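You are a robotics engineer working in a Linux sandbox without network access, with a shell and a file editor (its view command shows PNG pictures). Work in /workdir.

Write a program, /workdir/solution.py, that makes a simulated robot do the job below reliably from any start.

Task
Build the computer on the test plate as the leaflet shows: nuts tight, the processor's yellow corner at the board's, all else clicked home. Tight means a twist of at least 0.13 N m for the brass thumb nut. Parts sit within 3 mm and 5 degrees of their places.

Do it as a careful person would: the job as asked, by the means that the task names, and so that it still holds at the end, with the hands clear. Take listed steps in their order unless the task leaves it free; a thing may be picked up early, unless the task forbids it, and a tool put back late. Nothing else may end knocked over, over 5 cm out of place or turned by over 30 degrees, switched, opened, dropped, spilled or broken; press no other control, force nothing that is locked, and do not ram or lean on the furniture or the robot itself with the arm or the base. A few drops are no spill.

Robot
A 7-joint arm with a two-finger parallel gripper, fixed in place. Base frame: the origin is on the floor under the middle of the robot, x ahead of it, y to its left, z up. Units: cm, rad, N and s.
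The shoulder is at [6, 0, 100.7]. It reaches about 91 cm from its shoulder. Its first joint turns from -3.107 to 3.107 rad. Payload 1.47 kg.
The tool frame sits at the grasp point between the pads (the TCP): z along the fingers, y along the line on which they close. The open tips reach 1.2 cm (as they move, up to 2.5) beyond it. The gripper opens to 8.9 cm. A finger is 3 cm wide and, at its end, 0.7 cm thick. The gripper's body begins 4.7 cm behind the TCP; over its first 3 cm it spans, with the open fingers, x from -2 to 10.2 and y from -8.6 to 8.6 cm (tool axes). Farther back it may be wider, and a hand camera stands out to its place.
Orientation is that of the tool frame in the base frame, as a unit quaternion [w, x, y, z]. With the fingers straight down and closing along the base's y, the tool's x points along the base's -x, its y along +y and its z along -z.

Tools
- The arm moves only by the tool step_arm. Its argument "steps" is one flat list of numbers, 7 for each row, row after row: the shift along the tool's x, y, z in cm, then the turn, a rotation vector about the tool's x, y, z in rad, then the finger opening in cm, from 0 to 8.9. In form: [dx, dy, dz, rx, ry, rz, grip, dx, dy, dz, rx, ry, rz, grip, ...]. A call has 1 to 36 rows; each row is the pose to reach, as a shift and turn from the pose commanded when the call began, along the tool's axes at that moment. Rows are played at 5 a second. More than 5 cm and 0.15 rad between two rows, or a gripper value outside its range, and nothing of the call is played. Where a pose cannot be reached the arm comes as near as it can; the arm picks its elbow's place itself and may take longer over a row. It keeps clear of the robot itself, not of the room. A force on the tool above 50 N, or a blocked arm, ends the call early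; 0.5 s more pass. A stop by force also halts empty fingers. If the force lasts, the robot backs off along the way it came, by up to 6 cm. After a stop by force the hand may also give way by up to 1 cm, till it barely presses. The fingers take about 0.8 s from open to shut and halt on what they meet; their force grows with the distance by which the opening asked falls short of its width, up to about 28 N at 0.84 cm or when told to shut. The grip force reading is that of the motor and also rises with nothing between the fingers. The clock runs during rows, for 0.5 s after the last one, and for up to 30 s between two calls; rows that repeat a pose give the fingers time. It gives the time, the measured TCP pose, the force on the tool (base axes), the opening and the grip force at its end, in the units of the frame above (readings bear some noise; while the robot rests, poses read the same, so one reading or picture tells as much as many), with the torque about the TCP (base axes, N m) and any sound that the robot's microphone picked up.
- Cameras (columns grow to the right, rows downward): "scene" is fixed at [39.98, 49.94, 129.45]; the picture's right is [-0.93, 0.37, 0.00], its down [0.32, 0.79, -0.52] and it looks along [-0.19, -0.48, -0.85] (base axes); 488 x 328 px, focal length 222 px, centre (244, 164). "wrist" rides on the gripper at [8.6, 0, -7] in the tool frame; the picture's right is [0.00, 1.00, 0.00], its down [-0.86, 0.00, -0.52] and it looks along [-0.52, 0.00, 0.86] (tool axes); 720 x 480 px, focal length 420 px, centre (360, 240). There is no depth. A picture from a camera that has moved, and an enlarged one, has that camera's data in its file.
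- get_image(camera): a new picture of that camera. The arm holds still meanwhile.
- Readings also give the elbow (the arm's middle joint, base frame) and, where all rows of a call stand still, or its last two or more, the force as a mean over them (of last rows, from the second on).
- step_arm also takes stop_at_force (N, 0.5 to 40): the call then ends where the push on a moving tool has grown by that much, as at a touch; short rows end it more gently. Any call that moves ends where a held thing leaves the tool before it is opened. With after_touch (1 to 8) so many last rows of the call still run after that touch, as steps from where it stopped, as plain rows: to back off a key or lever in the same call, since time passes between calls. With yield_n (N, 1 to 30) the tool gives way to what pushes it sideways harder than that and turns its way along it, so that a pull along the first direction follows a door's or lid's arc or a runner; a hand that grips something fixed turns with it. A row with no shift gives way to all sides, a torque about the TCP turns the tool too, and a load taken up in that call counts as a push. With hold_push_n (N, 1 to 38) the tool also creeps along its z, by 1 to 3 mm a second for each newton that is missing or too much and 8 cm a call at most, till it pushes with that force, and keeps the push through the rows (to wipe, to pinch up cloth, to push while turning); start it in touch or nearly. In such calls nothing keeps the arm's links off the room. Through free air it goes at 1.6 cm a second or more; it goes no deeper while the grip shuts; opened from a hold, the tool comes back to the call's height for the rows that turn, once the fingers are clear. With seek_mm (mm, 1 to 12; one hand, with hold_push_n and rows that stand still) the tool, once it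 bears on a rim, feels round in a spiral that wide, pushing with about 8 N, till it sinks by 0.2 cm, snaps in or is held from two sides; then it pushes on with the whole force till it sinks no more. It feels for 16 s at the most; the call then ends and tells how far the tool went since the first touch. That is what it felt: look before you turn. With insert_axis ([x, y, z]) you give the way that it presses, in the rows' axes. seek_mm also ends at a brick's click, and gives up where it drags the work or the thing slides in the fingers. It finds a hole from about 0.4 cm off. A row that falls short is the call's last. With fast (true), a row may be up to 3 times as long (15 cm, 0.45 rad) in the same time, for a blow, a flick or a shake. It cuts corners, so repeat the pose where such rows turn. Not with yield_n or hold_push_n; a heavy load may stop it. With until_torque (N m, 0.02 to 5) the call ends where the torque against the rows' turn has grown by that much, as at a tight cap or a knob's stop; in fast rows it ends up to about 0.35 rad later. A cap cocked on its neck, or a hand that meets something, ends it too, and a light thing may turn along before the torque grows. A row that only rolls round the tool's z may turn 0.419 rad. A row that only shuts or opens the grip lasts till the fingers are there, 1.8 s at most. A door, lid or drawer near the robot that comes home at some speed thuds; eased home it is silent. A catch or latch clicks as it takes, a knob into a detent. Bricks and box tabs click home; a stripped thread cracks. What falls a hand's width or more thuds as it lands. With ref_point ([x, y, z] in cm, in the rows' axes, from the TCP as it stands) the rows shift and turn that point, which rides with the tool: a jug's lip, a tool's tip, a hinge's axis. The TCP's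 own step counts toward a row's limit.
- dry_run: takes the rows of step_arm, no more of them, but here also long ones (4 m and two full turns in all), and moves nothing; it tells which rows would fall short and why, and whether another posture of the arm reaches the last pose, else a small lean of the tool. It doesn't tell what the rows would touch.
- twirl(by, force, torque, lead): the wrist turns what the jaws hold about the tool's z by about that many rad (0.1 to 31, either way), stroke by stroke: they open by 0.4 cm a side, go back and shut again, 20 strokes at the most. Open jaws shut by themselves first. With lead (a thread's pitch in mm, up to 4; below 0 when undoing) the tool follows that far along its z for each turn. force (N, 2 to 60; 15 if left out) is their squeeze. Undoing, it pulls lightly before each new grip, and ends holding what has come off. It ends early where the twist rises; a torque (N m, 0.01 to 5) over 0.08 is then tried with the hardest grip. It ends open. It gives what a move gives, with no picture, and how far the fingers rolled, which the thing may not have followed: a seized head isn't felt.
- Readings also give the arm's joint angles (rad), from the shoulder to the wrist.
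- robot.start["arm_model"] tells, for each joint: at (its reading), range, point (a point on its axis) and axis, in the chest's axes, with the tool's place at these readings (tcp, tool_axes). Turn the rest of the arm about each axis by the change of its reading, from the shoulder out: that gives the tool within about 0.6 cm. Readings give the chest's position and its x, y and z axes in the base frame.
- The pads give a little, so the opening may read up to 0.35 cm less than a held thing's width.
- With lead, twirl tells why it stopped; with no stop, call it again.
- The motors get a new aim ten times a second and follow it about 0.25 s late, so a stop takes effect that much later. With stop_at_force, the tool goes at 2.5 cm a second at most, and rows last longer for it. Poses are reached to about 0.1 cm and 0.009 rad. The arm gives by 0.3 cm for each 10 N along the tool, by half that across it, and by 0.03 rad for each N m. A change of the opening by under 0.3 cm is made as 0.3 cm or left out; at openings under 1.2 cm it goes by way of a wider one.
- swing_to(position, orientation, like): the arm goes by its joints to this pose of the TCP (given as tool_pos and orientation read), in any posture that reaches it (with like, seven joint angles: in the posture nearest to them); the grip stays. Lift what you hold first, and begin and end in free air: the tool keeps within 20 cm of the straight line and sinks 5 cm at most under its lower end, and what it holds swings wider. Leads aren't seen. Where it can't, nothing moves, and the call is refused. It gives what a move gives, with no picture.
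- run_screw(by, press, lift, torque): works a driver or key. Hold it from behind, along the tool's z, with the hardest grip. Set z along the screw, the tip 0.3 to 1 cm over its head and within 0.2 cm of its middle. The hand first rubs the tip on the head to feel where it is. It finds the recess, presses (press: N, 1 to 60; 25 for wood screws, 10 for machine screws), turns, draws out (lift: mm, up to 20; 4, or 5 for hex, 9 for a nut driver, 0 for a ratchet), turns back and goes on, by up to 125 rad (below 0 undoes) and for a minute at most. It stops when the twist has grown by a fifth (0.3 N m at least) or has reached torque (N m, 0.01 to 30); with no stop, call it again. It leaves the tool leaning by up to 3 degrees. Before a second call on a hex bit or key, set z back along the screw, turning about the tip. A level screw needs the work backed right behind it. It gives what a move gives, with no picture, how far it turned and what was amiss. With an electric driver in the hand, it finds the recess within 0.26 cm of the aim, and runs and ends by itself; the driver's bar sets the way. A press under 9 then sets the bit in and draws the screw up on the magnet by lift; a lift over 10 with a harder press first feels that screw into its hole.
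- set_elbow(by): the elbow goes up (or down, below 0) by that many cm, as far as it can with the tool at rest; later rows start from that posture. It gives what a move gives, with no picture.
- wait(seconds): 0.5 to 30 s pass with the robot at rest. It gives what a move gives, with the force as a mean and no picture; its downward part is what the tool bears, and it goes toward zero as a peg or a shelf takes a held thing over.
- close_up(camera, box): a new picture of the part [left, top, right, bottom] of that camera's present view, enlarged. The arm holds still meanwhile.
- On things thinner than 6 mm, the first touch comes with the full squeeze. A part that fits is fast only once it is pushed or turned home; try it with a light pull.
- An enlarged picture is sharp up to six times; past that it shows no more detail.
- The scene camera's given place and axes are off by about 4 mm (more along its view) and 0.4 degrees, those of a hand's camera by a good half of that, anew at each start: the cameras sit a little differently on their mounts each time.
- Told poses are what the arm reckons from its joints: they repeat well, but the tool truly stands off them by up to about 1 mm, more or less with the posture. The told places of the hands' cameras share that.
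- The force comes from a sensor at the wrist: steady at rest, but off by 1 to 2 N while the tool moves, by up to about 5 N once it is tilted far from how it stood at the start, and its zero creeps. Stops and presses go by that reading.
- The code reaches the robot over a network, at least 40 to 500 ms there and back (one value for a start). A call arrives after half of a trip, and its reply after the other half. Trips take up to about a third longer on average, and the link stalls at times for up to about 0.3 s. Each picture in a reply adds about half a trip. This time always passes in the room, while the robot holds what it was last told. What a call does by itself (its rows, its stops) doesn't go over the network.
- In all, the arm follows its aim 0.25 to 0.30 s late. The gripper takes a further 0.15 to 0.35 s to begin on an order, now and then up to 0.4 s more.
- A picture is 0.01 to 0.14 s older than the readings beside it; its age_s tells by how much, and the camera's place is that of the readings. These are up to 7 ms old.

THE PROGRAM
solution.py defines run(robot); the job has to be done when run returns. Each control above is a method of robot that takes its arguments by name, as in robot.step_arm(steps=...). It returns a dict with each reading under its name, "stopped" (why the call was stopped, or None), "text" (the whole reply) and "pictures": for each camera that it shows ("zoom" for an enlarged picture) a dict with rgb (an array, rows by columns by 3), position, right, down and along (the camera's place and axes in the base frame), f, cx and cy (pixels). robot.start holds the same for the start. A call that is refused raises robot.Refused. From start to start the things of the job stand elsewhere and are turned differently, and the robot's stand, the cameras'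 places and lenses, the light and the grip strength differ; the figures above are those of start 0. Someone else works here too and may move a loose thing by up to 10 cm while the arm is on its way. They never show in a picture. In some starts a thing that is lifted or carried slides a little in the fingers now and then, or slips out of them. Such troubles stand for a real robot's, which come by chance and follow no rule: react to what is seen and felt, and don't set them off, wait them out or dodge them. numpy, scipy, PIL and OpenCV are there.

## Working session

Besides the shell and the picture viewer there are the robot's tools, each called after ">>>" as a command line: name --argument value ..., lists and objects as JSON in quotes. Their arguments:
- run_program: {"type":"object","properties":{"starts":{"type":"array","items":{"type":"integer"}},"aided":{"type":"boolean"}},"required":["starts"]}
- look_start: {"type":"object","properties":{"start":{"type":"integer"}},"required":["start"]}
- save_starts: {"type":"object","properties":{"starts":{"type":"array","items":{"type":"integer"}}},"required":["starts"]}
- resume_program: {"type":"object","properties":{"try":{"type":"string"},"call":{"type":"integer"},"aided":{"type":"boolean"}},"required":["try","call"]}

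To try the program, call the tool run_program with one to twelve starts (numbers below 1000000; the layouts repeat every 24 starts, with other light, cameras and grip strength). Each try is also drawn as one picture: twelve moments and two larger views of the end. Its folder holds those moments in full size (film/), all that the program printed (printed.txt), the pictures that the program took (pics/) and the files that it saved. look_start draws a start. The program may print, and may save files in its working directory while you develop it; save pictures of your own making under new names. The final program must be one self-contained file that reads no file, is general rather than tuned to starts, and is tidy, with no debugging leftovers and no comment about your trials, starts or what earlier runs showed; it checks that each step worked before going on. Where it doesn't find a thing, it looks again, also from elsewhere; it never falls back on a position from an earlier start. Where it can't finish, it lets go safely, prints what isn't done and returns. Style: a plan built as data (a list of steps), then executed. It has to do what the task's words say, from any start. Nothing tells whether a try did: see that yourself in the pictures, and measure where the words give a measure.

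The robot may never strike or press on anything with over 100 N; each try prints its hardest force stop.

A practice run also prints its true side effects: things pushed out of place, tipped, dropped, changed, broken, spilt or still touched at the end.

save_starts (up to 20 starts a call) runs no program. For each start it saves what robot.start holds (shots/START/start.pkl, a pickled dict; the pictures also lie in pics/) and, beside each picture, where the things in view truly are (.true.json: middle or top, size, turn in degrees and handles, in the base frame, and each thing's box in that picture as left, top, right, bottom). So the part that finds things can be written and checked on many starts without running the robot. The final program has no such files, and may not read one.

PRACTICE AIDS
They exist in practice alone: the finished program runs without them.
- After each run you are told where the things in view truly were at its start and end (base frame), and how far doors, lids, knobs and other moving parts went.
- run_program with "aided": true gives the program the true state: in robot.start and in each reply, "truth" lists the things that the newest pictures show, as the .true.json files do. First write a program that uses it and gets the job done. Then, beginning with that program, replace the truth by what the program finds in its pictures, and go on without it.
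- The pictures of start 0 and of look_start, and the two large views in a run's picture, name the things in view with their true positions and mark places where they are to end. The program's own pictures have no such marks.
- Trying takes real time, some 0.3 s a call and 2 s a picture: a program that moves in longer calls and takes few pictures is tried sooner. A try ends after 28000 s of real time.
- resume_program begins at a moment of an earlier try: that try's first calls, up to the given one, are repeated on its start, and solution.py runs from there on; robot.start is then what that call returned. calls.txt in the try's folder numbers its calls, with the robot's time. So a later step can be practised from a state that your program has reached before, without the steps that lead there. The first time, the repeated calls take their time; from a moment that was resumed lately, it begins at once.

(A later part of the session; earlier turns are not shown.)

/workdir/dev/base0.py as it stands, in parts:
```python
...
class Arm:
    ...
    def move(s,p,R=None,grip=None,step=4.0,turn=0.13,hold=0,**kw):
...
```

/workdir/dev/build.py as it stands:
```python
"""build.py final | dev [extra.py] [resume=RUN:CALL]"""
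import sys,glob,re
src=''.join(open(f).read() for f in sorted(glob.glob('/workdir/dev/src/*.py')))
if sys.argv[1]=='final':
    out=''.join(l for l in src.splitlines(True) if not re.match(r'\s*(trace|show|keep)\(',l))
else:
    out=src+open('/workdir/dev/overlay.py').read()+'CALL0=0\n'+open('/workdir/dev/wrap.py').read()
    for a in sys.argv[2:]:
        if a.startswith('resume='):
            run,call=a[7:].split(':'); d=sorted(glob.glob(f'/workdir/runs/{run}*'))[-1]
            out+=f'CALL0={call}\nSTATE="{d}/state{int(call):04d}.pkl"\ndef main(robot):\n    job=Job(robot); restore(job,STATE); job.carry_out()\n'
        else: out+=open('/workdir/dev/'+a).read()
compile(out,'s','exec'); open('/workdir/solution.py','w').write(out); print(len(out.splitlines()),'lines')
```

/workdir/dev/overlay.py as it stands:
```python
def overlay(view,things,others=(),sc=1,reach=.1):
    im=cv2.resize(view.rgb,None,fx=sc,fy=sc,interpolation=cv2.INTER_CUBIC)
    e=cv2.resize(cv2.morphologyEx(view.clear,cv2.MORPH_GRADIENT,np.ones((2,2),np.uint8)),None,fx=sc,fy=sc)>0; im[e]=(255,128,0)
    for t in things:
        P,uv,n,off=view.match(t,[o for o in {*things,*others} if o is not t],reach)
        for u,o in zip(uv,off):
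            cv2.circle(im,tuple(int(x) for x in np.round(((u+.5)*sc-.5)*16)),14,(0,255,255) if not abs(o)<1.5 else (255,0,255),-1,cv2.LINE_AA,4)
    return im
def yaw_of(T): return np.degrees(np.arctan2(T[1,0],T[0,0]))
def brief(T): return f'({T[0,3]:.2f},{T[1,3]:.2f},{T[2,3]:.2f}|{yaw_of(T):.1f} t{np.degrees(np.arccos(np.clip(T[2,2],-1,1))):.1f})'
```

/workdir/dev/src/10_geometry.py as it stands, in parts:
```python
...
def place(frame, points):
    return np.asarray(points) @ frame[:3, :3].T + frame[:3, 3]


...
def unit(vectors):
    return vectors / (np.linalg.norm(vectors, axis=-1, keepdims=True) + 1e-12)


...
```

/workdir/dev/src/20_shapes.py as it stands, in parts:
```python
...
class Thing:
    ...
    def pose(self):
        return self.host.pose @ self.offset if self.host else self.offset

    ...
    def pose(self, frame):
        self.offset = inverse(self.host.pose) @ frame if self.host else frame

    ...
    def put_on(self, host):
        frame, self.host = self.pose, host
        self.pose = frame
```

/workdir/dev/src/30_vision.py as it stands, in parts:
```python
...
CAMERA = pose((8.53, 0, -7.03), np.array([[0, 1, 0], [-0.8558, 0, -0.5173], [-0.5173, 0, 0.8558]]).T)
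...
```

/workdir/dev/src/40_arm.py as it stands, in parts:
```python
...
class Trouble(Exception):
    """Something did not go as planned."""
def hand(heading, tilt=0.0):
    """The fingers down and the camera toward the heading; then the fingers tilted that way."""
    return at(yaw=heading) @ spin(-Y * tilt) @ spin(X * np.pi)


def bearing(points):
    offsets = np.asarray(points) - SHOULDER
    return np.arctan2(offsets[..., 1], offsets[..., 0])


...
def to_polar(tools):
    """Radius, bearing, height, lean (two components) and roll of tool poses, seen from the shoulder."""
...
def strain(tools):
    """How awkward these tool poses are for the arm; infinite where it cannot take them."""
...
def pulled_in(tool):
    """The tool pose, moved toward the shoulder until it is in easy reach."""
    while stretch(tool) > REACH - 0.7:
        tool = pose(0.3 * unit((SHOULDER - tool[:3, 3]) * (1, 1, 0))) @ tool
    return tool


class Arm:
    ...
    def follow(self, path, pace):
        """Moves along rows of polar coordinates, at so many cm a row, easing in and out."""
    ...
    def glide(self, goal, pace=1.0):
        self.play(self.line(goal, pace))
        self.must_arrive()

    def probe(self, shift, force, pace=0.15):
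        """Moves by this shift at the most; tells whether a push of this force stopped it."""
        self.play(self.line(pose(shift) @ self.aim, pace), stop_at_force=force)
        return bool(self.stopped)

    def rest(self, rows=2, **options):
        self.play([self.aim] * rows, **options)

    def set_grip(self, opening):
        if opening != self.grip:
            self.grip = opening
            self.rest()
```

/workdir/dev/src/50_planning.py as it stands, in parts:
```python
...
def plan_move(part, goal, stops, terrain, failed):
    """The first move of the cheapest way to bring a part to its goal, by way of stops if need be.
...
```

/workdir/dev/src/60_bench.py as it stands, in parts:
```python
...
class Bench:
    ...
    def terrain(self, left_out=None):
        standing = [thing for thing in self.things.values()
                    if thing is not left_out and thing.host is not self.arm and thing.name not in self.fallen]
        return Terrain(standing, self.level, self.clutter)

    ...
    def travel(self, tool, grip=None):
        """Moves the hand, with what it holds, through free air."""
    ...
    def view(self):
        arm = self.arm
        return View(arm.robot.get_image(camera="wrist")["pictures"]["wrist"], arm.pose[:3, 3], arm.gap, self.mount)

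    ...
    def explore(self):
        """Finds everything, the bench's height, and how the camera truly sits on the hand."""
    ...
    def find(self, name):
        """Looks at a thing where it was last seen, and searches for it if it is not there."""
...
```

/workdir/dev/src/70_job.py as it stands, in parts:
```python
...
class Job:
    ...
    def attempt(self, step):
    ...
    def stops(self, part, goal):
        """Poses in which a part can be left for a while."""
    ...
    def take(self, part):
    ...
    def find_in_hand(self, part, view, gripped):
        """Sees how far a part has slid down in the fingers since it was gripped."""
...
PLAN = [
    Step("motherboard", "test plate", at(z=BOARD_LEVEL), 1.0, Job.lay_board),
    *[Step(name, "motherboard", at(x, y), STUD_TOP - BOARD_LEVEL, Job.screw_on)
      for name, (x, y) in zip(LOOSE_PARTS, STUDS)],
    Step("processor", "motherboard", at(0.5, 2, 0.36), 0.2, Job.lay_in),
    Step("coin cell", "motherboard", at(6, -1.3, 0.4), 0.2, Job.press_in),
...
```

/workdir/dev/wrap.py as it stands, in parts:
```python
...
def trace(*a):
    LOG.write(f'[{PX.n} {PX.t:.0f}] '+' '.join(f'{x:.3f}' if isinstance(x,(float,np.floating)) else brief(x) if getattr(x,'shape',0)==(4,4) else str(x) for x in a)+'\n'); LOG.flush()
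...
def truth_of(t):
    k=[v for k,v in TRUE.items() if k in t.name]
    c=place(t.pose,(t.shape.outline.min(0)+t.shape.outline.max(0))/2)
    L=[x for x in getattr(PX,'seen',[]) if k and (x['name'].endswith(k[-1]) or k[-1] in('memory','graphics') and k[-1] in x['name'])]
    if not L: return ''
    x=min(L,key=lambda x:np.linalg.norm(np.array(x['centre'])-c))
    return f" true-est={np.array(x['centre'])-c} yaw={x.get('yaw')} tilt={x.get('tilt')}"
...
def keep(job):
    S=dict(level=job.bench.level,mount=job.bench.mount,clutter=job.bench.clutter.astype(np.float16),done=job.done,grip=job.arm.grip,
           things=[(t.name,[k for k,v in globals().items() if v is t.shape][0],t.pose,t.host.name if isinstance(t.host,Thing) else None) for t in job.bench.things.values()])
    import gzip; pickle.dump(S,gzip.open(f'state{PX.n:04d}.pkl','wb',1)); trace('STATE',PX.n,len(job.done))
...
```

View /workdir/view/a.png

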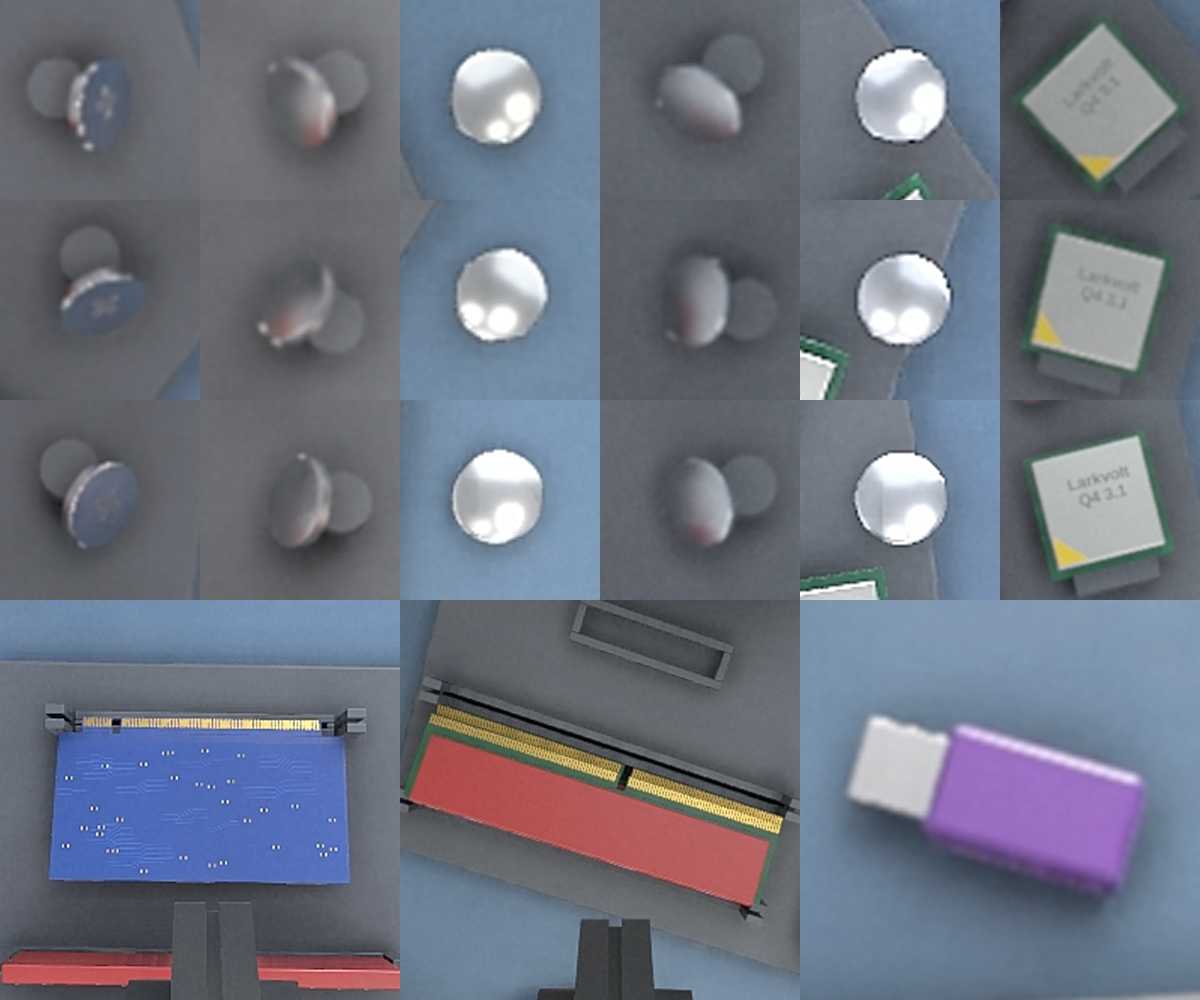

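```bash
cd /workdir/dev; cat > x4.py <<'EOF'
import json
def oblique(b,point,distance,roll,tilt):
    frame=hand(bearing(point)+roll,tilt)
    tool=pose(point-place(frame@CAMERA,distance*unit(Z-0.15*Y)))@frame
    if not np.isfinite(strain(tool)): return False
    b.travel(tool,grip=0); b.view(); return True
def main(robot):
    job=Job(robot); b=job.bench; arm=job.arm
    b.explore(); job.attempt(PLAN[0]); job.done.append(PLAN[0].part); keep(job)
    rec=[]
    for name,count in [('graphics card',10),('first memory module',7),('second memory module',7),('dongle',7),('coin cell',6),('processor',5)]:
        step=[s for s in PLAN if s.part==name][0]
        part=b.find(name); goal=b.things[step.host].pose@step.seat; before=part.pose
        try:
            job.move=plan_move(part,goal,job.stops(part,goal),b.terrain(part),[])
            job.take(part); low=pose(-1.3*Z)@arm.aim; gripped=part.offset
            for k in range(count):
                a=to_polar(arm.aim); t=to_polar(pulled_in(pose(8*Z)@arm.aim)); arm.follow(np.array([a,t]),2)
                arm.rest(8); trace('LIFT',name,k,arm.gap)
                job.find_in_hand(part,b.view(),gripped)
                slid=(part.offset-gripped)[2,3]
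                arm.follow(np.array([t,to_polar(pose((1.3+max(slid,0))*Z)@low)]),2)
                arm.probe(-(1.35+max(slid,0))*Z,3,pace=.3)
                arm.set_grip(job.move.grasp.opened); arm.glide(low); part.offset=gripped
                if k==count-1: break
                arm.set_grip(0)
                if arm.probe(1.3*Z,12,pace=.3): raise Trouble('early')
            part.put_on(None); part.pose=before; arm.glide(pose(2.5*Z)@arm.aim)
        except Trouble as t:
            trace('TROUBLE',name,t,arm.pose[2,3]-(before@job.move.grasp.frame)[2,3]); part.put_on(None); part.pose=before
            arm.probe(3*Z,8,pace=.5); pics=[]
            for roll,d,tilt in ((-1.2,27,.3),(1.2,27,.3),(0,25,.8),(0,25,.55)):
                if oblique(b,part.centre,d,roll,tilt): pics.append(dict(n=PX.n,tcp=arm.pose[:3,3].tolist(),gap=arm.gap,truth=PX.seen))
            trace('DROPPED',name,before,truth_of(part)); keep(job)
            rec.append(dict(name=name,pics=pics)); json.dump(rec,open('drops.json','w'))
    keep(job)
EOF
python3 build.py dev x4.py
```

```text
1650 lines
```

>>> run_program --starts '[0,10,3,12]' --aided true

```text
start 0: the program ran to its end; ended at 800 s after 459 calls; force stops 0; side effects: none; picture: runs/026_start0/film.png
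truly, at the start (base frame, cm): test plate middle [64.4, 27.6, 75.5], turned -91.0 degrees; motherboard middle [62.5, 56.0, 78.1], turned -108.0 degrees; processor middle [60.8, -4.6, 76.0], turned -94.0 degrees; brass thumb nut middle [46.4, 25.4, 75.0], turned -112.0 degrees; brass thumb nut middle [48.7, 36.8, 75.0], turned 104.0 degrees; brass thumb nut middle [45.7, 15.8, 75.0], turned 26.0 degrees; brass thumb nut middle [50.3, 11.6, 75.0], turned -136.0 degrees; coin cell middle [66.8, -5.0, 76.0], turned -94.0 degrees; heat sink middle [47.2, 4.8, 75.5], turned -1.0 degrees; processor fan middle [48.3, -11.8, 74.7], turned 123.0 degrees; red memory module middle [60.8, 6.4, 76.4], turned -94.0 degrees; red memory module middle [64.8, 6.1, 76.4], turned -94.0 degrees; yellow power module middle [65.1, -10.7, 74.9], turned -94.0 degrees; purple licence dongle middle [72.5, -5.4, 76.9], turned -94.0 degrees; blue graphics card middle [72.8, 5.6, 77.7], turned 176.0 degrees
truly, at the end (base frame, cm): test plate middle [64.4, 27.6, 75.5], turned -91.0 degrees; motherboard middle [64.4, 27.7, 77.6], turned -90.0 degrees; processor middle [60.7, -4.3, 76.0], turned -90.0 degrees; brass thumb nut middle [46.4, 25.4, 75.0], turned -112.0 degrees; brass thumb nut middle [48.7, 36.8, 75.0], turned 104.0 degrees; brass thumb nut middle [45.7, 15.8, 75.0], turned 26.0 degrees; brass thumb nut middle [50.3, 11.6, 75.0], turned -136.0 degrees; coin cell middle [66.8, -5.0, 76.0], turned -94.0 degrees; heat sink middle [47.2, 4.8, 75.5], turned -1.0 degrees; processor fan middle [48.3, -11.8, 74.7], turned 123.0 degrees; red memory module middle [60.9, 6.4, 76.4], turned -94.0 degrees; red memory module middle [64.9, 6.0, 76.9], turned -94.0 degrees; yellow power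 module middle [65.1, -10.7, 74.9], turned -94.0 degrees; purple licence dongle middle [72.5, -5.4, 76.9], turned -95.0 degrees; blue graphics card middle [70.4, 5.8, 75.7], turned 176.0 degrees; parts holder middle [66.9, 2.8, 75.3], turned -94.0 degrees
end 799.8

start 10: the program ran to its end; ended at 760 s after 494 calls; force stops 0; side effects: none; picture: runs/026_start10/film.png
truly, at the start (base frame, cm): test plate middle [51.3, 30.0, 75.5], turned -89.0 degrees; motherboard middle [56.0, 57.6, 78.1], turned -94.0 degrees; processor middle [53.8, -3.9, 76.0], turned -95.0 degrees; brass thumb nut middle [36.3, 35.9, 75.0], turned -144.0 degrees; brass thumb nut middle [33.5, 32.0, 75.0], turned -98.0 degrees; brass thumb nut middle [35.5, 20.1, 75.0], turned -39.0 degrees; brass thumb nut middle [46.9, 11.2, 75.0], turned 87.0 degrees; coin cell middle [59.7, -4.4, 76.0], turned -95.0 degrees; heat sink middle [36.5, 8.9, 75.5], turned 70.0 degrees; processor fan middle [35.6, -7.7, 74.7], turned -21.0 degrees; red memory module middle [54.0, 7.2, 76.4], turned -95.0 degrees; red memory module middle [58.0, 6.8, 76.4], turned -95.0 degrees; yellow power module middle [45.2, -1.4, 74.6], turned 29.0 degrees; purple licence dongle middle [65.4, -4.9, 76.9], turned -95.0 degrees; blue graphics card middle [66.0, 6.1, 77.7], turned 175.0 degrees; relay middle [37.1, -19.9, 75.1], turned -87.0 degrees
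truly, at the end (base frame, cm): test plate middle [51.3, 30.0, 75.5], turned -89.0 degrees; motherboard middle [51.3, 30.0, 77.6], turned -89.0 degrees; processor middle [53.6, -3.8, 76.0], turned -95.0 degrees; brass thumb nut middle [36.3, 35.9, 75.0], turned -144.0 degrees; brass thumb nut middle [33.5, 32.0, 75.0], turned -98.0 degrees; brass thumb nut middle [35.5, 20.1, 75.0], turned -39.0 degrees; coin cell middle [59.7, -4.7, 76.0], turned -93.0 degrees; heat sink middle [36.5, 8.9, 75.5], turned 70.0 degrees; processor fan middle [35.6, -7.7, 74.7], turned -21.0 degrees; red memory module middle [53.9, 7.2, 76.9], turned -95.0 degrees; red memory module middle [57.9, 7.1, 76.9], turned -95.0 degrees; yellow power module middle [45.2, -1.4, 74.6], turned 29.0 degrees; purple licence dongle middle [65.6, -2.9, 75.9], turned 85.0 degrees; blue graphics card middle [65.8, 6.1, 77.7], turned 175.0 degrees; parts holder middle [59.8, 3.4, 75.3], turned -95.0 degrees; sensor pack middle [50.5, -19.7, 75.1], turned -88.0 degrees
end 760.3

start 3: the program ran to its end; ended at 934 s after 621 calls; force stops 0; side effects: none; picture: runs/026_start3/film.png
truly, at the start (base frame, cm): test plate middle [61.0, 36.5, 75.5], turned 173.0 degrees; motherboard middle [60.2, 65.5, 78.1], turned -77.0 degrees; processor middle [57.5, 3.5, 76.0], turned -89.0 degrees; brass thumb nut middle [43.9, 46.9, 75.0], turned 140.0 degrees; brass thumb nut middle [41.1, 39.6, 75.0], turned -16.0 degrees; brass thumb nut middle [38.8, 33.3, 75.0], turned 163.0 degrees; brass thumb nut middle [44.1, 24.3, 75.0], turned -126.0 degrees; heat sink middle [42.1, 11.8, 75.5], turned 167.0 degrees; processor fan middle [42.7, 3.1, 74.7], turned 125.0 degrees; red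 memory module middle [56.6, 14.5, 76.4], turned -89.0 degrees; red memory module middle [60.6, 14.5, 76.4], turned -89.0 degrees; yellow power module middle [37.7, 21.0, 74.6], turned 56.0 degrees; blue graphics card middle [68.6, 14.7, 77.7], turned -179.0 degrees
truly, at the end (base frame, cm): test plate middle [61.0, 36.5, 75.5], turned 173.0 degrees; motherboard middle [61.0, 36.5, 77.6], turned 173.0 degrees; processor middle [56.8, 3.6, 76.0], turned -89.0 degrees; brass thumb nut middle [44.1, 24.3, 75.0], turned -126.0 degrees; coin cell middle [63.5, 3.6, 76.0], turned -89.0 degrees; heat sink middle [42.1, 11.8, 75.5], turned 167.0 degrees; processor fan middle [42.7, 3.1, 74.7], turned 125.0 degrees; red memory module middle [56.6, 14.4, 76.4], turned -89.0 degrees; red memory module middle [60.6, 14.5, 76.4], turned -89.0 degrees; yellow power module middle [37.7, 21.0, 74.6], turned 56.0 degrees; blue graphics card middle [68.5, 14.8, 77.7], turned -179.0 degrees; fuse pack middle [48.8, -9.7, 74.9], turned -94.0 degrees; sensor pack middle [55.5, -9.7, 75.1], turned -88.0 degrees; relay middle [42.1, -9.9, 75.1], turned -87.0 degrees; parts holder middle [62.9, 11.4, 75.3], turned -89.0 degrees; bulb pack middle [62.2, -9.7, 75.0], turned -92.0 degrees
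truly, parts that move: spares box right front ear turns from 90 (shut) to 0 (open) degrees: -0 at the start, -0 to -0 on the way, -0 at the end; spares box right side turns from 90 (shut) to 0 (open) degrees: 0 at the start, 0 to 0 on the way, 0 at the end; spares box inner wall turns from 90 (shut) to 0 (open) degrees: 0 at the start, 0 to 0 on the way, 0 at the end; spares box wall top turns from 90 (shut) to 0 (open) degrees: -0 at the start, -0 to -0 on the way, -0 at the end
end 934.1

start 12: the program ran to its end; ended at 944 s after 558 calls; force stops 0; side effects: none; picture: runs/026_start12/film.png
truly, at the start (base frame, cm): test plate middle [58.8, 25.8, 75.5], turned -88.0 degrees; motherboard middle [54.5, 51.9, 78.1], turned -91.0 degrees; processor middle [57.1, -8.1, 76.0], turned -86.0 degrees; brass thumb nut middle [43.1, 14.8, 75.0], turned 93.0 degrees; coin cell middle [63.1, -7.7, 76.0], turned -86.0 degrees; heat sink middle [45.4, 7.3, 75.5], turned -173.0 degrees; processor fan middle [45.4, -2.7, 74.7], turned 46.0 degrees; red memory module middle [55.6, 2.8, 76.4], turned -86.0 degrees; red memory module middle [59.6, 3.1, 76.4], turned -86.0 degrees; yellow power module middle [36.3, 21.8, 74.6], turned 5.0 degrees; purple licence dongle middle [68.7, -7.3, 76.9], turned -86.0 degrees; blue graphics card middle [67.5, 3.7, 77.7], turned -176.0 degrees; relay middle [42.1, -19.9, 75.1], turned -87.0 degrees; fuse pack middle [48.8, -19.7, 74.9], turned -94.0 degrees; sensor pack middle [55.5, -19.7, 75.1], turned -88.0 degrees; spares box inner wall middle [54.6, -28.3, 74.1], turned to 0.0 degrees (shut 90.0, open 0.0)
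truly, at the end (base frame, cm): test plate middle [58.8, 25.8, 75.5], turned -88.0 degrees; motherboard middle [58.7, 25.7, 77.6], turned -88.0 degrees; processor middle [57.1, -8.0, 76.0], turned -86.0 degrees; brass thumb nut middle [43.1, 14.8, 75.0], turned 93.0 degrees; coin cell middle [63.1, -7.7, 76.0], turned -86.0 degrees; heat sink middle [45.4, 7.3, 75.5], turned -173.0 degrees; processor fan middle [45.4, -2.7, 74.7], turned 46.0 degrees; red memory module middle [55.5, 2.7, 76.9], turned -86.0 degrees; red memory module middle [59.6, 2.5, 77.0], turned -86.0 degrees; yellow power module middle [36.3, 21.8, 74.6], turned 5.0 degrees; purple licence dongle middle [68.7, -7.2, 76.9], turned -83.0 degrees; parts holder middle [62.0, 0.1, 75.3], turned -86.0 degrees; sensor pack middle [55.5, -19.7, 75.1], turned -88.0 degrees; bulb pack middle [62.2, -19.7, 75.0], turned -92.0 degrees; fuse pack middle [48.8, -19.7, 74.9], turned -94.0 degrees; encoder middle [68.9, -19.7, 75.2], turned -85.0 degrees
truly, parts that move: spares box inner wall turns from 90 (shut) to 0 (open) degrees: 0 at the start, 0 to 0 on the way, 0 at the end; spares box right front ear turns from 90 (shut) to 0 (open) degrees: -0 at the start, -0 to -0 on the way, -0 at the end
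end 943.8
```

```bash
cd /workdir/dev; ls; wc -l src/*; cat src/10* src/20*
```

```text
ba1.py
base0.py
board007.pkl
build.py
data.py
dropcrop.py
dropmont.py
drops.py
e1.py
e2.py
e3.py
e4.py
e5.py
ed.py
eng0.py
fitboard.py
fitboard2.py
fitholder.py
fitsmall.py
hov.py
kin0.py
lib.py
mont.py
mount10.pkl
mounts.pkl
overlay.py
p0.py
p1.py
p2.py
p3.py
p4.py
resid.py
s1.py
src
t_bench.py
t_cal.py
t_close.py
t_detect.py
t_grasps.py
tools.py
vm.py
wrap.py
x1.py
x2.py
x3.py
x4.py
   73 src/10_geometry.py
  304 src/20_shapes.py
  283 src/30_vision.py
  172 src/40_arm.py
  181 src/50_planning.py
  235 src/60_bench.py
  306 src/70_job.py
 1554 total
"""Builds the computer on the test plate, in the order of the leaflet.

Things are found by fitting the outlines of their models to wrist pictures. Grasps and
put-downs are chosen against a height map of the bench. Each part is lined up with its
seat in one picture of both, pushed home, and checked by sound, touch and sight.
Lengths are in cm, angles in rad; a pose is a 4 x 4 matrix.
"""
from collections import namedtuple
from functools import lru_cache
from itertools import product

import cv2
import numpy as np
from scipy.spatial.transform import Rotation

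# ------------------------------------------------------------------ geometry

X, Y, Z = np.eye(3)


def pose(position=(0, 0, 0), axes=np.eye(3)):
    matrix = np.eye(4)
    matrix[:3, :3], matrix[:3, 3] = axes, position
    return matrix


def spin(vector):
    """The pose that turns by a rotation vector."""
    return pose(axes=cv2.Rodrigues(np.asarray(vector, float))[0])


def at(x=0.0, y=0.0, z=0.0, yaw=0.0):
    return pose((x, y, z)) @ spin(Z * yaw)


def inverse(frame):
    return pose(-frame[:3, 3] @ frame[:3, :3], frame[:3, :3].T)


def place(frame, points):
    return np.asarray(points) @ frame[:3, :3].T + frame[:3, 3]


def turned(frame, vector, pivot):
    """The frame turned about a point, by a rotation vector in the base's axes."""
    return pose(pivot) @ spin(vector) @ pose(-np.asarray(pivot)) @ frame


def turn_of(frame):
    return Rotation.from_matrix(frame[:3, :3]).as_rotvec()


def apart(a, b):
    """Distance and angle between two poses."""
    return np.linalg.norm(a[:3, 3] - b[:3, 3]), np.linalg.norm(turn_of(inverse(a) @ b))


def unit(vectors):
    return vectors / (np.linalg.norm(vectors, axis=-1, keepdims=True) + 1e-12)


def wrap(angle):
    return (angle + np.pi) % (2 * np.pi) - np.pi


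def corners(low, high):
    return np.array(list(product(*zip(low, high))), float)


def spaced(length, spacing):
    """Fractions from 0 to 1 that divide a length into steps no longer than the spacing."""
    return np.linspace(0, 1, int(np.ceil(abs(length) / spacing - 1e-9)) + 1)


# ------------------------------------------------------------------ models of the things

# A cue says how the inside of an outline differs from the outside, as weights of the
# channels of a view: lightness, redness, greenness, yellowness and lack of colour.
LIGHT, RED, GREEN, YELLOW, GREY = np.eye(5)
DARK, PURPLE, BLUE = -LIGHT, -GREEN, -YELLOW
NOT_BLUE, NOT_GREEN, NOT_RED = YELLOW, -GREEN, -RED

# The patch of colour by which a thing is first noticed, and how strong that colour is at least.
Mark = namedtuple("Mark", "cue centre width area least", defaults=[-np.inf])
# A block of a part that the fingers may pinch across one axis, and where along it.
Hold = namedtuple("Hold", "axis low high shifts cost", defaults=[(0,), 0.0])


class Shape:
    """Edge points for the camera, and solids for the hand to keep clear of."""

    def __init__(self, spacing, mark, holds=(), symmetry=1, rests=(Z,), feel=None):
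        self.spacing, self.mark, self.holds = spacing, mark, holds
        self.symmetry = symmetry  # how many turns about z leave it the same
        self.rests = rests        # its directions that can point up when it lies still
        self.feel = feel          # a point on its top that a fingertip can touch or press
        self.edges = np.zeros((0, 21))
        self.solids = []  # the corners of its blocks and drums
        self.cores = []   # the limits of blocks just inside those

    def edge(self, start, end, face_a, face_b, inward, cue, rounding=0.0, count=None):
        """An edge is seen as an outline where just one of its two faces is in view."""
        count = count or max(2, round(np.linalg.norm(end - start) / self.spacing))
        rows = [np.r_[start + (end - start) * share, unit(end - start), face_a, face_b, inward, cue, rounding]
                for share in 0.1 + 0.8 * (np.arange(count) + 0.5) / count]
        self.edges = np.vstack([self.edges, rows])

    def face(self, cue, points, normal=Z, count=None):
        points = np.array(points, float)
        for start, end in zip(points, np.roll(points, -1, axis=0)):
            inward = unit(np.cross(normal, end - start))
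            inward *= np.sign(inward @ (points.mean(axis=0) - start))
            self.edge(start, end, normal, np.zeros(3), inward, cue, count=count)

    def patch(self, cue, x, y, z, length, width, normal=Z):
        signs = [(-1, -1), (1, -1), (1, 1), (-1, 1)]
        self.face(cue, [(x + i * length / 2, y + j * width / 2, z) for i, j in signs], normal)

    def disc(self, cue, x, y, z, radius, count=12, normal=Z):
        ring = np.arange(count) * 2 * np.pi / count
        outer = radius / np.cos(np.pi / count)
        self.face(cue, [(x + outer * np.cos(a), y + outer * np.sin(a), z) for a in ring], normal, count=1)

    def box(self, cue, x, y, z, length, width, rounding=0.0):
        """A block around (x, y) between the two heights z; without a cue it is only solid."""
        limits = np.array([(x - length / 2, y - width / 2, z[0]), (x + length / 2, y + width / 2, z[1])])
        self.solids.append(corners(*limits))
        self.cores.append(limits + [[0.03 + rounding], [-0.03 - rounding]])
        if cue is None:
            return
        for along, i, j in product(range(3), (0, 1), (0, 1)):
            first, second = (along + 1) % 3, (along + 2) % 3
            start, end = limits.copy()
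            start[first] = end[first] = limits[i, first]
            start[second] = end[second] = limits[j, second]
            face_a, face_b = np.eye(3)[first] * (2 * i - 1), np.eye(3)[second] * (2 * j - 1)
            self.edge(start, end, face_a, face_b, -face_a - face_b, cue, rounding)

    def drum(self, cue, x, y, z, radius, count=16):
        half = np.pi / count
        ring = [np.array([np.cos(a), np.sin(a), 0]) for a in np.arange(2 * count + 1) * half]
        self.solids.append(np.array([(x, y, height) + radius * out for out in ring[::2] for height in z]))
        self.cores.append(np.array([(x - 0.69 * radius, y - 0.69 * radius, z[0] + 0.03),
                                    (x + 0.69 * radius, y + 0.69 * radius, z[1] - 0.03)]))
        if cue is None:
            return
        for before, out, after in zip(ring[::2], ring[1::2], ring[2::2]):
            foot, head = [(x, y, height) + radius * out for height in z]
            self.edge(foot, head, before, after, -out, cue)
            for rim, cap in ((foot, -Z), (head, Z)):
                along = 0.01 * np.cross(Z, out)
                self.edge(rim - along, rim + along, out, cap, -out - cap, cue, count=1)

    def include(self, other, frame):
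        edges = other.edges.copy()
        edges[:, :15] = (edges[:, :15].reshape(-1, 5, 3) @ frame[:3, :3].T).reshape(-1, 15)
        edges[:, :3] += frame[:3, 3]
        self.edges = np.vstack([self.edges, edges])
        self.cores += [np.sort(place(frame, core), axis=0) for core in other.cores]

    @property
    def outline(self):
        return np.vstack(self.solids)

    @property
    def hulls(self):
        return [(solid.min(axis=0), solid.max(axis=0)) for solid in self.solids]

    @property
    def radius(self):
        return np.linalg.norm(self.outline - self.mark.centre, axis=1).max()

    def variants(self, frame):
        """All poses that look the same as this one."""
        return [frame @ at(yaw=2 * np.pi * k / self.symmetry) for k in range(self.symmetry)]

    def resting(self, up):
        """The pose in which it lies on z = 0 with this direction of its own pointing up."""
        turn = spin(X * np.pi if up @ Z < -0.5 else np.cross(up, Z) * np.pi / 2)
        return at(z=-place(turn, self.outline)[:, 2].min()) @ turn


STUDS = [(9.5, 8.5), (-9.5, 8.5), (9.5, -8.5), (-9.5, -8.5)]
PLATE_TOP, STUD_TOP, BOARD_LEVEL, HOLDER_TOP, REST_LEVEL = 0.8, 3.0, 2.16, 0.8, 2.66
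ROUND = 24


def plate_shape():
    shape = Shape(1.2, Mark(YELLOW, (0, 9.4, PLATE_TOP), 1.6, 19, 0.45), feel=(0, 0, PLATE_TOP))
    shape.box(NOT_BLUE, 0, 0, (0, PLATE_TOP), 23, 21, rounding=0.1)
    for _ in range(3):
        shape.patch(YELLOW, 0, 9.4, PLATE_TOP, 12, 1.6)
    for x, y in STUDS:
        shape.drum(YELLOW, x, y, (PLATE_TOP, 2.0), 0.42, count=8)
        shape.drum(YELLOW, x, y, (2.0, STUD_TOP - 0.1), 0.2, count=8)
    return shape


def board_shape():
    """Its origin lies in the middle of its upper face."""
    holds = [Hold(1, (-2, -7.19, 0.04), (2, -3.91, 0.62))]
    shape = Shape(0.9, Mark(GREEN, (0, 0, 0), 16, 330), holds)
    shape.box(GREEN, 0, 0, (-0.16, 0), 21, 19)
    for x, y in STUDS:
        shape.disc(LIGHT, x, y, 0, 0.56, count=16)
    capacitors = ([(x, 6.3) for x in range(-2, 4)] + [(-5, 3.4 + 0.9 * k) for k in range(4)]
                  + [(-9.2, -2 + 1.2 * k) for k in range(4)])
    for x, y in capacitors:
        shape.drum(None, x, y, (0, 0.57), 0.3)
        shape.disc(LIGHT, x, y, 0.57, 0.29, count=6)
    shape.box(None, 0.5, 2, (0, 0.5), 4.4, 4.4)
    shape.patch(NOT_GREEN, 0.5, 2, 0.48, 4.4, 4.4)
    shape.face(RED, [(-2.5, -1, 0), (-1.25, -1, 0), (-2.5, 0.25, 0)])
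    for y in (-4.3, -6.8):
        shape.box(BLUE, 0, y, (0, 0.62), 14, 0.78, rounding=0.08)
        for x in (-7.17, 7.17):
            shape.box(None, x, y, (0, 1.17), 0.41, 0.67)
            shape.patch(LIGHT, x, y, 1.17, 0.41, 0.67)
    shape.box(NOT_GREEN, -7.2, 1.2, (0, 0.72), 0.67, 8.94, rounding=0.08)
    shape.box(BLUE, -4.4, -1.7, (0, 1.56), 2.2, 2.2)
    shape.drum(NOT_GREEN, 6, -1.3, (0, 0.52), 1.19)
    for x in (-3.05, 4.05):
        shape.drum(NOT_GREEN, x, 2, (0, 0.77), 0.39, count=8)
        shape.drum(None, x, 2, (0.77, 1.74), 0.16)
    for x, width, top in [(-3.1, 1.7, 2.67), (-1, 1.7, 2.97), (1.1, 1.7, 2.67), (3.1, 1.4, 1.57)]:
        shape.box(None, x, 8.3, (0, top), width, 2.4)
        shape.patch(LIGHT, x, 8.3, top, width, 2.4)
    shape.box(NOT_GREEN + LIGHT, 9.2, 1.5, (0, 1.1), 1.3, 5.4, rounding=0.05)
    shape.box(None, 6.2, 4.8, (0, 1.26), 1.53, 0.79)
    shape.patch(LIGHT, 6.2, 4.8, 1.26, 1.53, 0.79)
    return shape


def nut_shape():
    holds = [Hold(1, (-0.3, -0.93, 0.75), (0.3, 0.93, 2.08))]
    shape = Shape(0.3, Mark(YELLOW, (0, 0, 2.08), 1.8, 3.2, 0.25), holds, symmetry=ROUND, feel=(0, 0, 2.08))
    shape.drum(NOT_BLUE, 0, 0, (0, 1.18), 0.63)
    shape.drum(NOT_BLUE, 0, 0, (1.18, 2.08), 0.91)
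    shape.disc(RED + LIGHT, 0, 0, 2.08, 0.9, count=40)
    return shape


def processor_shape():
    holds = [Hold(axis, (-1.63, -1.63, 0.15), (1.63, 1.63, 0.43)) for axis in (0, 1)]
    shape = Shape(0.35, Mark(LIGHT, (0, 0, 0.43), 3.2, 10.5), holds, feel=(0, 0, 0.43))
    shape.box(GREEN, 0, 0, (0, 0.15), 3.75, 3.75)
    shape.box(None, 0, 0, (0.15, 0.43), 3.25, 3.25)
    shape.patch(LIGHT, 0, 0, 0.41, 3.25, 3.25)
    shape.face(YELLOW, [(-1.55, -1.55, 0.43), (-0.65, -1.55, 0.43), (-1.55, -0.65, 0.43)], count=7)
    return shape


def cell_shape():
    holds = [Hold(1, (-0.3, -1, 0), (0.3, 1, 0.32))]
    shape = Shape(0.3, Mark(LIGHT, (0, 0, 0.32), 2, 3.1), holds, symmetry=ROUND, feel=(0, 0, 0.32))
    shape.drum(None, 0, 0, (0, 0.32), 1.0)
    shape.disc(LIGHT, 0, 0, 0.31, 0.99, count=36)
    return shape


def sink_shape():
    holds = [Hold(axis, (-2.8, -2.8, 1.4), (2.8, 2.8, 3.0), cost=cost) for axis, cost in ((1, 0), (0, 1))]
    shape = Shape(0.45, Mark(NOT_BLUE, (0, 0, 2.6), 5.6, 38), holds, symmetry=2, feel=(0, 0, 3))
    shape.box(None, 0, 0, (0, 2.55), 5.2, 5.2)
    shape.box(GREY, 0, 0, (2.55, 3.0), 5.6, 5.6, rounding=0.05)
    for y in (-2.55, 2.55):
        shape.edge(np.array([-2.5, y, 3]), np.array([2.5, y, 3]), Z, 0 * Z, -Y * np.sign(y), LIGHT)
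    for x in (-3.5, 3.5):
        shape.box(GREY, x, 0, (0, 0.39), 1.6, 1.4, rounding=0.03)
    return shape


def fan_shape():
    holds = [Hold(1, (-2.5, -2.5, 0.5), (2.5, 2.5, 1.5))]
    shape = Shape(0.5, Mark(LIGHT, (0, 0, 1.4), 1.7, 2.3), holds, symmetry=4, feel=(0, 0, 1.5))
    shape.box(DARK, 0, 0, (0, 1.5), 5, 5, rounding=0.05)
    shape.disc(LIGHT, 0, 0, 1.49, 0.84, count=30)
    return shape


def memory_shape():
    holds = [Hold(1, (-1.5, -0.3, 1.6), (1.5, 0.3, 3.2), shifts=(0, -2, 2))]
    shape = Shape(0.6, Mark(RED, (0, 0, 2.4), 1.0, 16, 0.2), holds, feel=(0, 0, 3.2))
    shape.box(None, 0, 0, (0, 3.1), 13.3, 0.13)
    shape.box(RED, 0, 0, (0.75, 3.2), 12.7, 0.6, rounding=0.05)
    shape.face(NOT_RED, [(-5.6, -0.3, 1.3), (-0.7, -0.3, 1.3), (-0.7, -0.3, 2.6), (-5.6, -0.3, 2.6)], -Y)
    for x in (-6.35, 6.35):
        shape.edge(np.array([x, -0.25, 3.18]), np.array([x, 0.25, 3.18]), Z, 0 * X, -X * np.sign(x), RED, count=4)
    return shape


def dongle_shape():
    holds = [Hold(axis, (-0.85, -0.45, 2.5), (0.85, 0.45, 4.2), cost=cost) for axis, cost in ((1, 0), (0, 0.5))]
    shape = Shape(0.2, Mark(PURPLE, (0, 0, 3.2), 1.2, 2.6), holds, feel=(0, 0, 4.2))
    shape.box(None, 0, 0, (0, 1.2), 1.2, 0.45)
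    shape.box(PURPLE, 0, 0, (1.2, 4.2), 1.7, 0.9, rounding=0.2)
    return shape


def module_shape():
    holds = [Hold(0, (-0.59, -1.5, 1.9), (0.59, 1.5, 3.6)),
             Hold(1, (-0.59, -2.3, 2.2), (0.59, 2.3, 3.6), shifts=(0, -0.4, 0.4), cost=0.5),
             Hold(1, (-0.6, -2.62, 0.92), (0.6, 2.62, 1.59), cost=1),
             Hold(2, (-0.46, -1.5, 0), (0.46, 1.5, 3.6), cost=1)]
    shape = Shape(0.35, Mark(YELLOW, (0, 0, 2.6), 2, 9.5, 0.45), holds, symmetry=2, rests=(X, Z), feel=(0, 0, 3.6))
    shape.box(LIGHT, 0, 0, (0, 0.92), 0.93, 5.0, rounding=0.03)
    shape.box(LIGHT, 0, 0, (0.92, 1.59), 1.2, 5.24, rounding=0.05)
    shape.box(YELLOW, 0, 0, (1.59, 3.6), 1.18, 4.6, rounding=0.05)
    for x in (-0.59, 0.59):
        shape.edge(np.array([x, -2.3, 1.6]), np.array([x, 2.3, 1.6]), X * np.sign(x), 0 * X, Z, YELLOW)
    return shape


def card_shape():
    """Its circuit board lies in the plane x = 0, with its own heat sink on the +x side."""
    holds = [Hold(0, (-0.08, -1.4, 3.7), (0.92, 1.4, 5.4), shifts=(0, -1.4, 1.4))]
    shape = Shape(0.5, Mark(DARK, (0.4, 0, 4), 1.5, 14), holds, feel=(0, 0, 5.8))
    shape.box(None, 0, 0, (0, 1.9), 0.16, 8.5)
    shape.box(BLUE, 0, 0, (1.9, 5.8), 0.16, 10)
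    shape.box(DARK, 0.5, 0, (1.9, 5.4), 0.84, 6)
    shape.box(None, 0.41, 4.4, (1.9, 5.5), 0.67, 1.2)
    shape.face(LIGHT, [(0.08, 3.8, 5.5), (0.75, 3.8, 5.5), (0.75, 5, 5.5), (0.08, 5, 5.5)], count=4)
    return shape


PLATE, BOARD, NUT = plate_shape(), board_shape(), nut_shape()
PROCESSOR, CELL, SINK, FAN = processor_shape(), cell_shape(), sink_shape(), fan_shape()
MEMORY, DONGLE, MODULE, CARD = memory_shape(), dongle_shape(), module_shape(), card_shape()

# The pockets of the parts holder, whose origin is in the middle of its upper face.
POCKETS = {
    "processor": (PROCESSOR, at(7.8, -5.5, 1)),
    "coin cell": (CELL, at(7.8, 0.5, 1)),
    "first memory module": (MEMORY, at(-3.2, -6.2)),
    "second memory module": (MEMORY, at(-3.2, -2.2)),
    "dongle": (DONGLE, at(7.8, 6.2)),
    "graphics card": (CARD, at(-3.2, 6.2, 0, -np.pi / 2)),
}


def holder_shape(stocked):
    shape = Shape(0.8, Mark(RED, (-3.2, -2.2, 2.4), 1.0, 16, 0.2))
    shape.box(NOT_BLUE, 0, 0, (-HOLDER_TOP, 0), 22, 17, rounding=0.05)
    for y, length in ((-6.2, 13.9), (-2.2, 13.9), (6.2, 10.6)):
        shape.box(None, -3.2, y, (0, 0.7), length, 0.7)
    shape.box(None, -3.2, 1.8, (0, 0.5), 5.7, 1.6)
    shape.box(None, 7.8, 6.2, (0, 1.0), 1.8, 1.05)
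    for part, frame in POCKETS.values() if stocked else ():
        shape.include(part, frame)
    return shape


HOLDER, STOCKED_HOLDER = holder_shape(False), holder_shape(True)


class Thing:
    """A thing of the job. It moves along with its host: the thing it sits on, or the arm."""

    def __init__(self, name, shape, frame, host=None):
        self.name, self.shape, self.host = name, shape, host
        self.pose = frame

    @property
    def pose(self):
        return self.host.pose @ self.offset if self.host else self.offset

    @pose.setter
    def pose(self, frame):
        self.offset = inverse(self.host.pose) @ frame if self.host else frame

    @property
    def centre(self):
        return place(self.pose, self.shape.mark.centre)

    def put_on(self, host):
        frame, self.host = self.pose, host
        self.pose = frame
```

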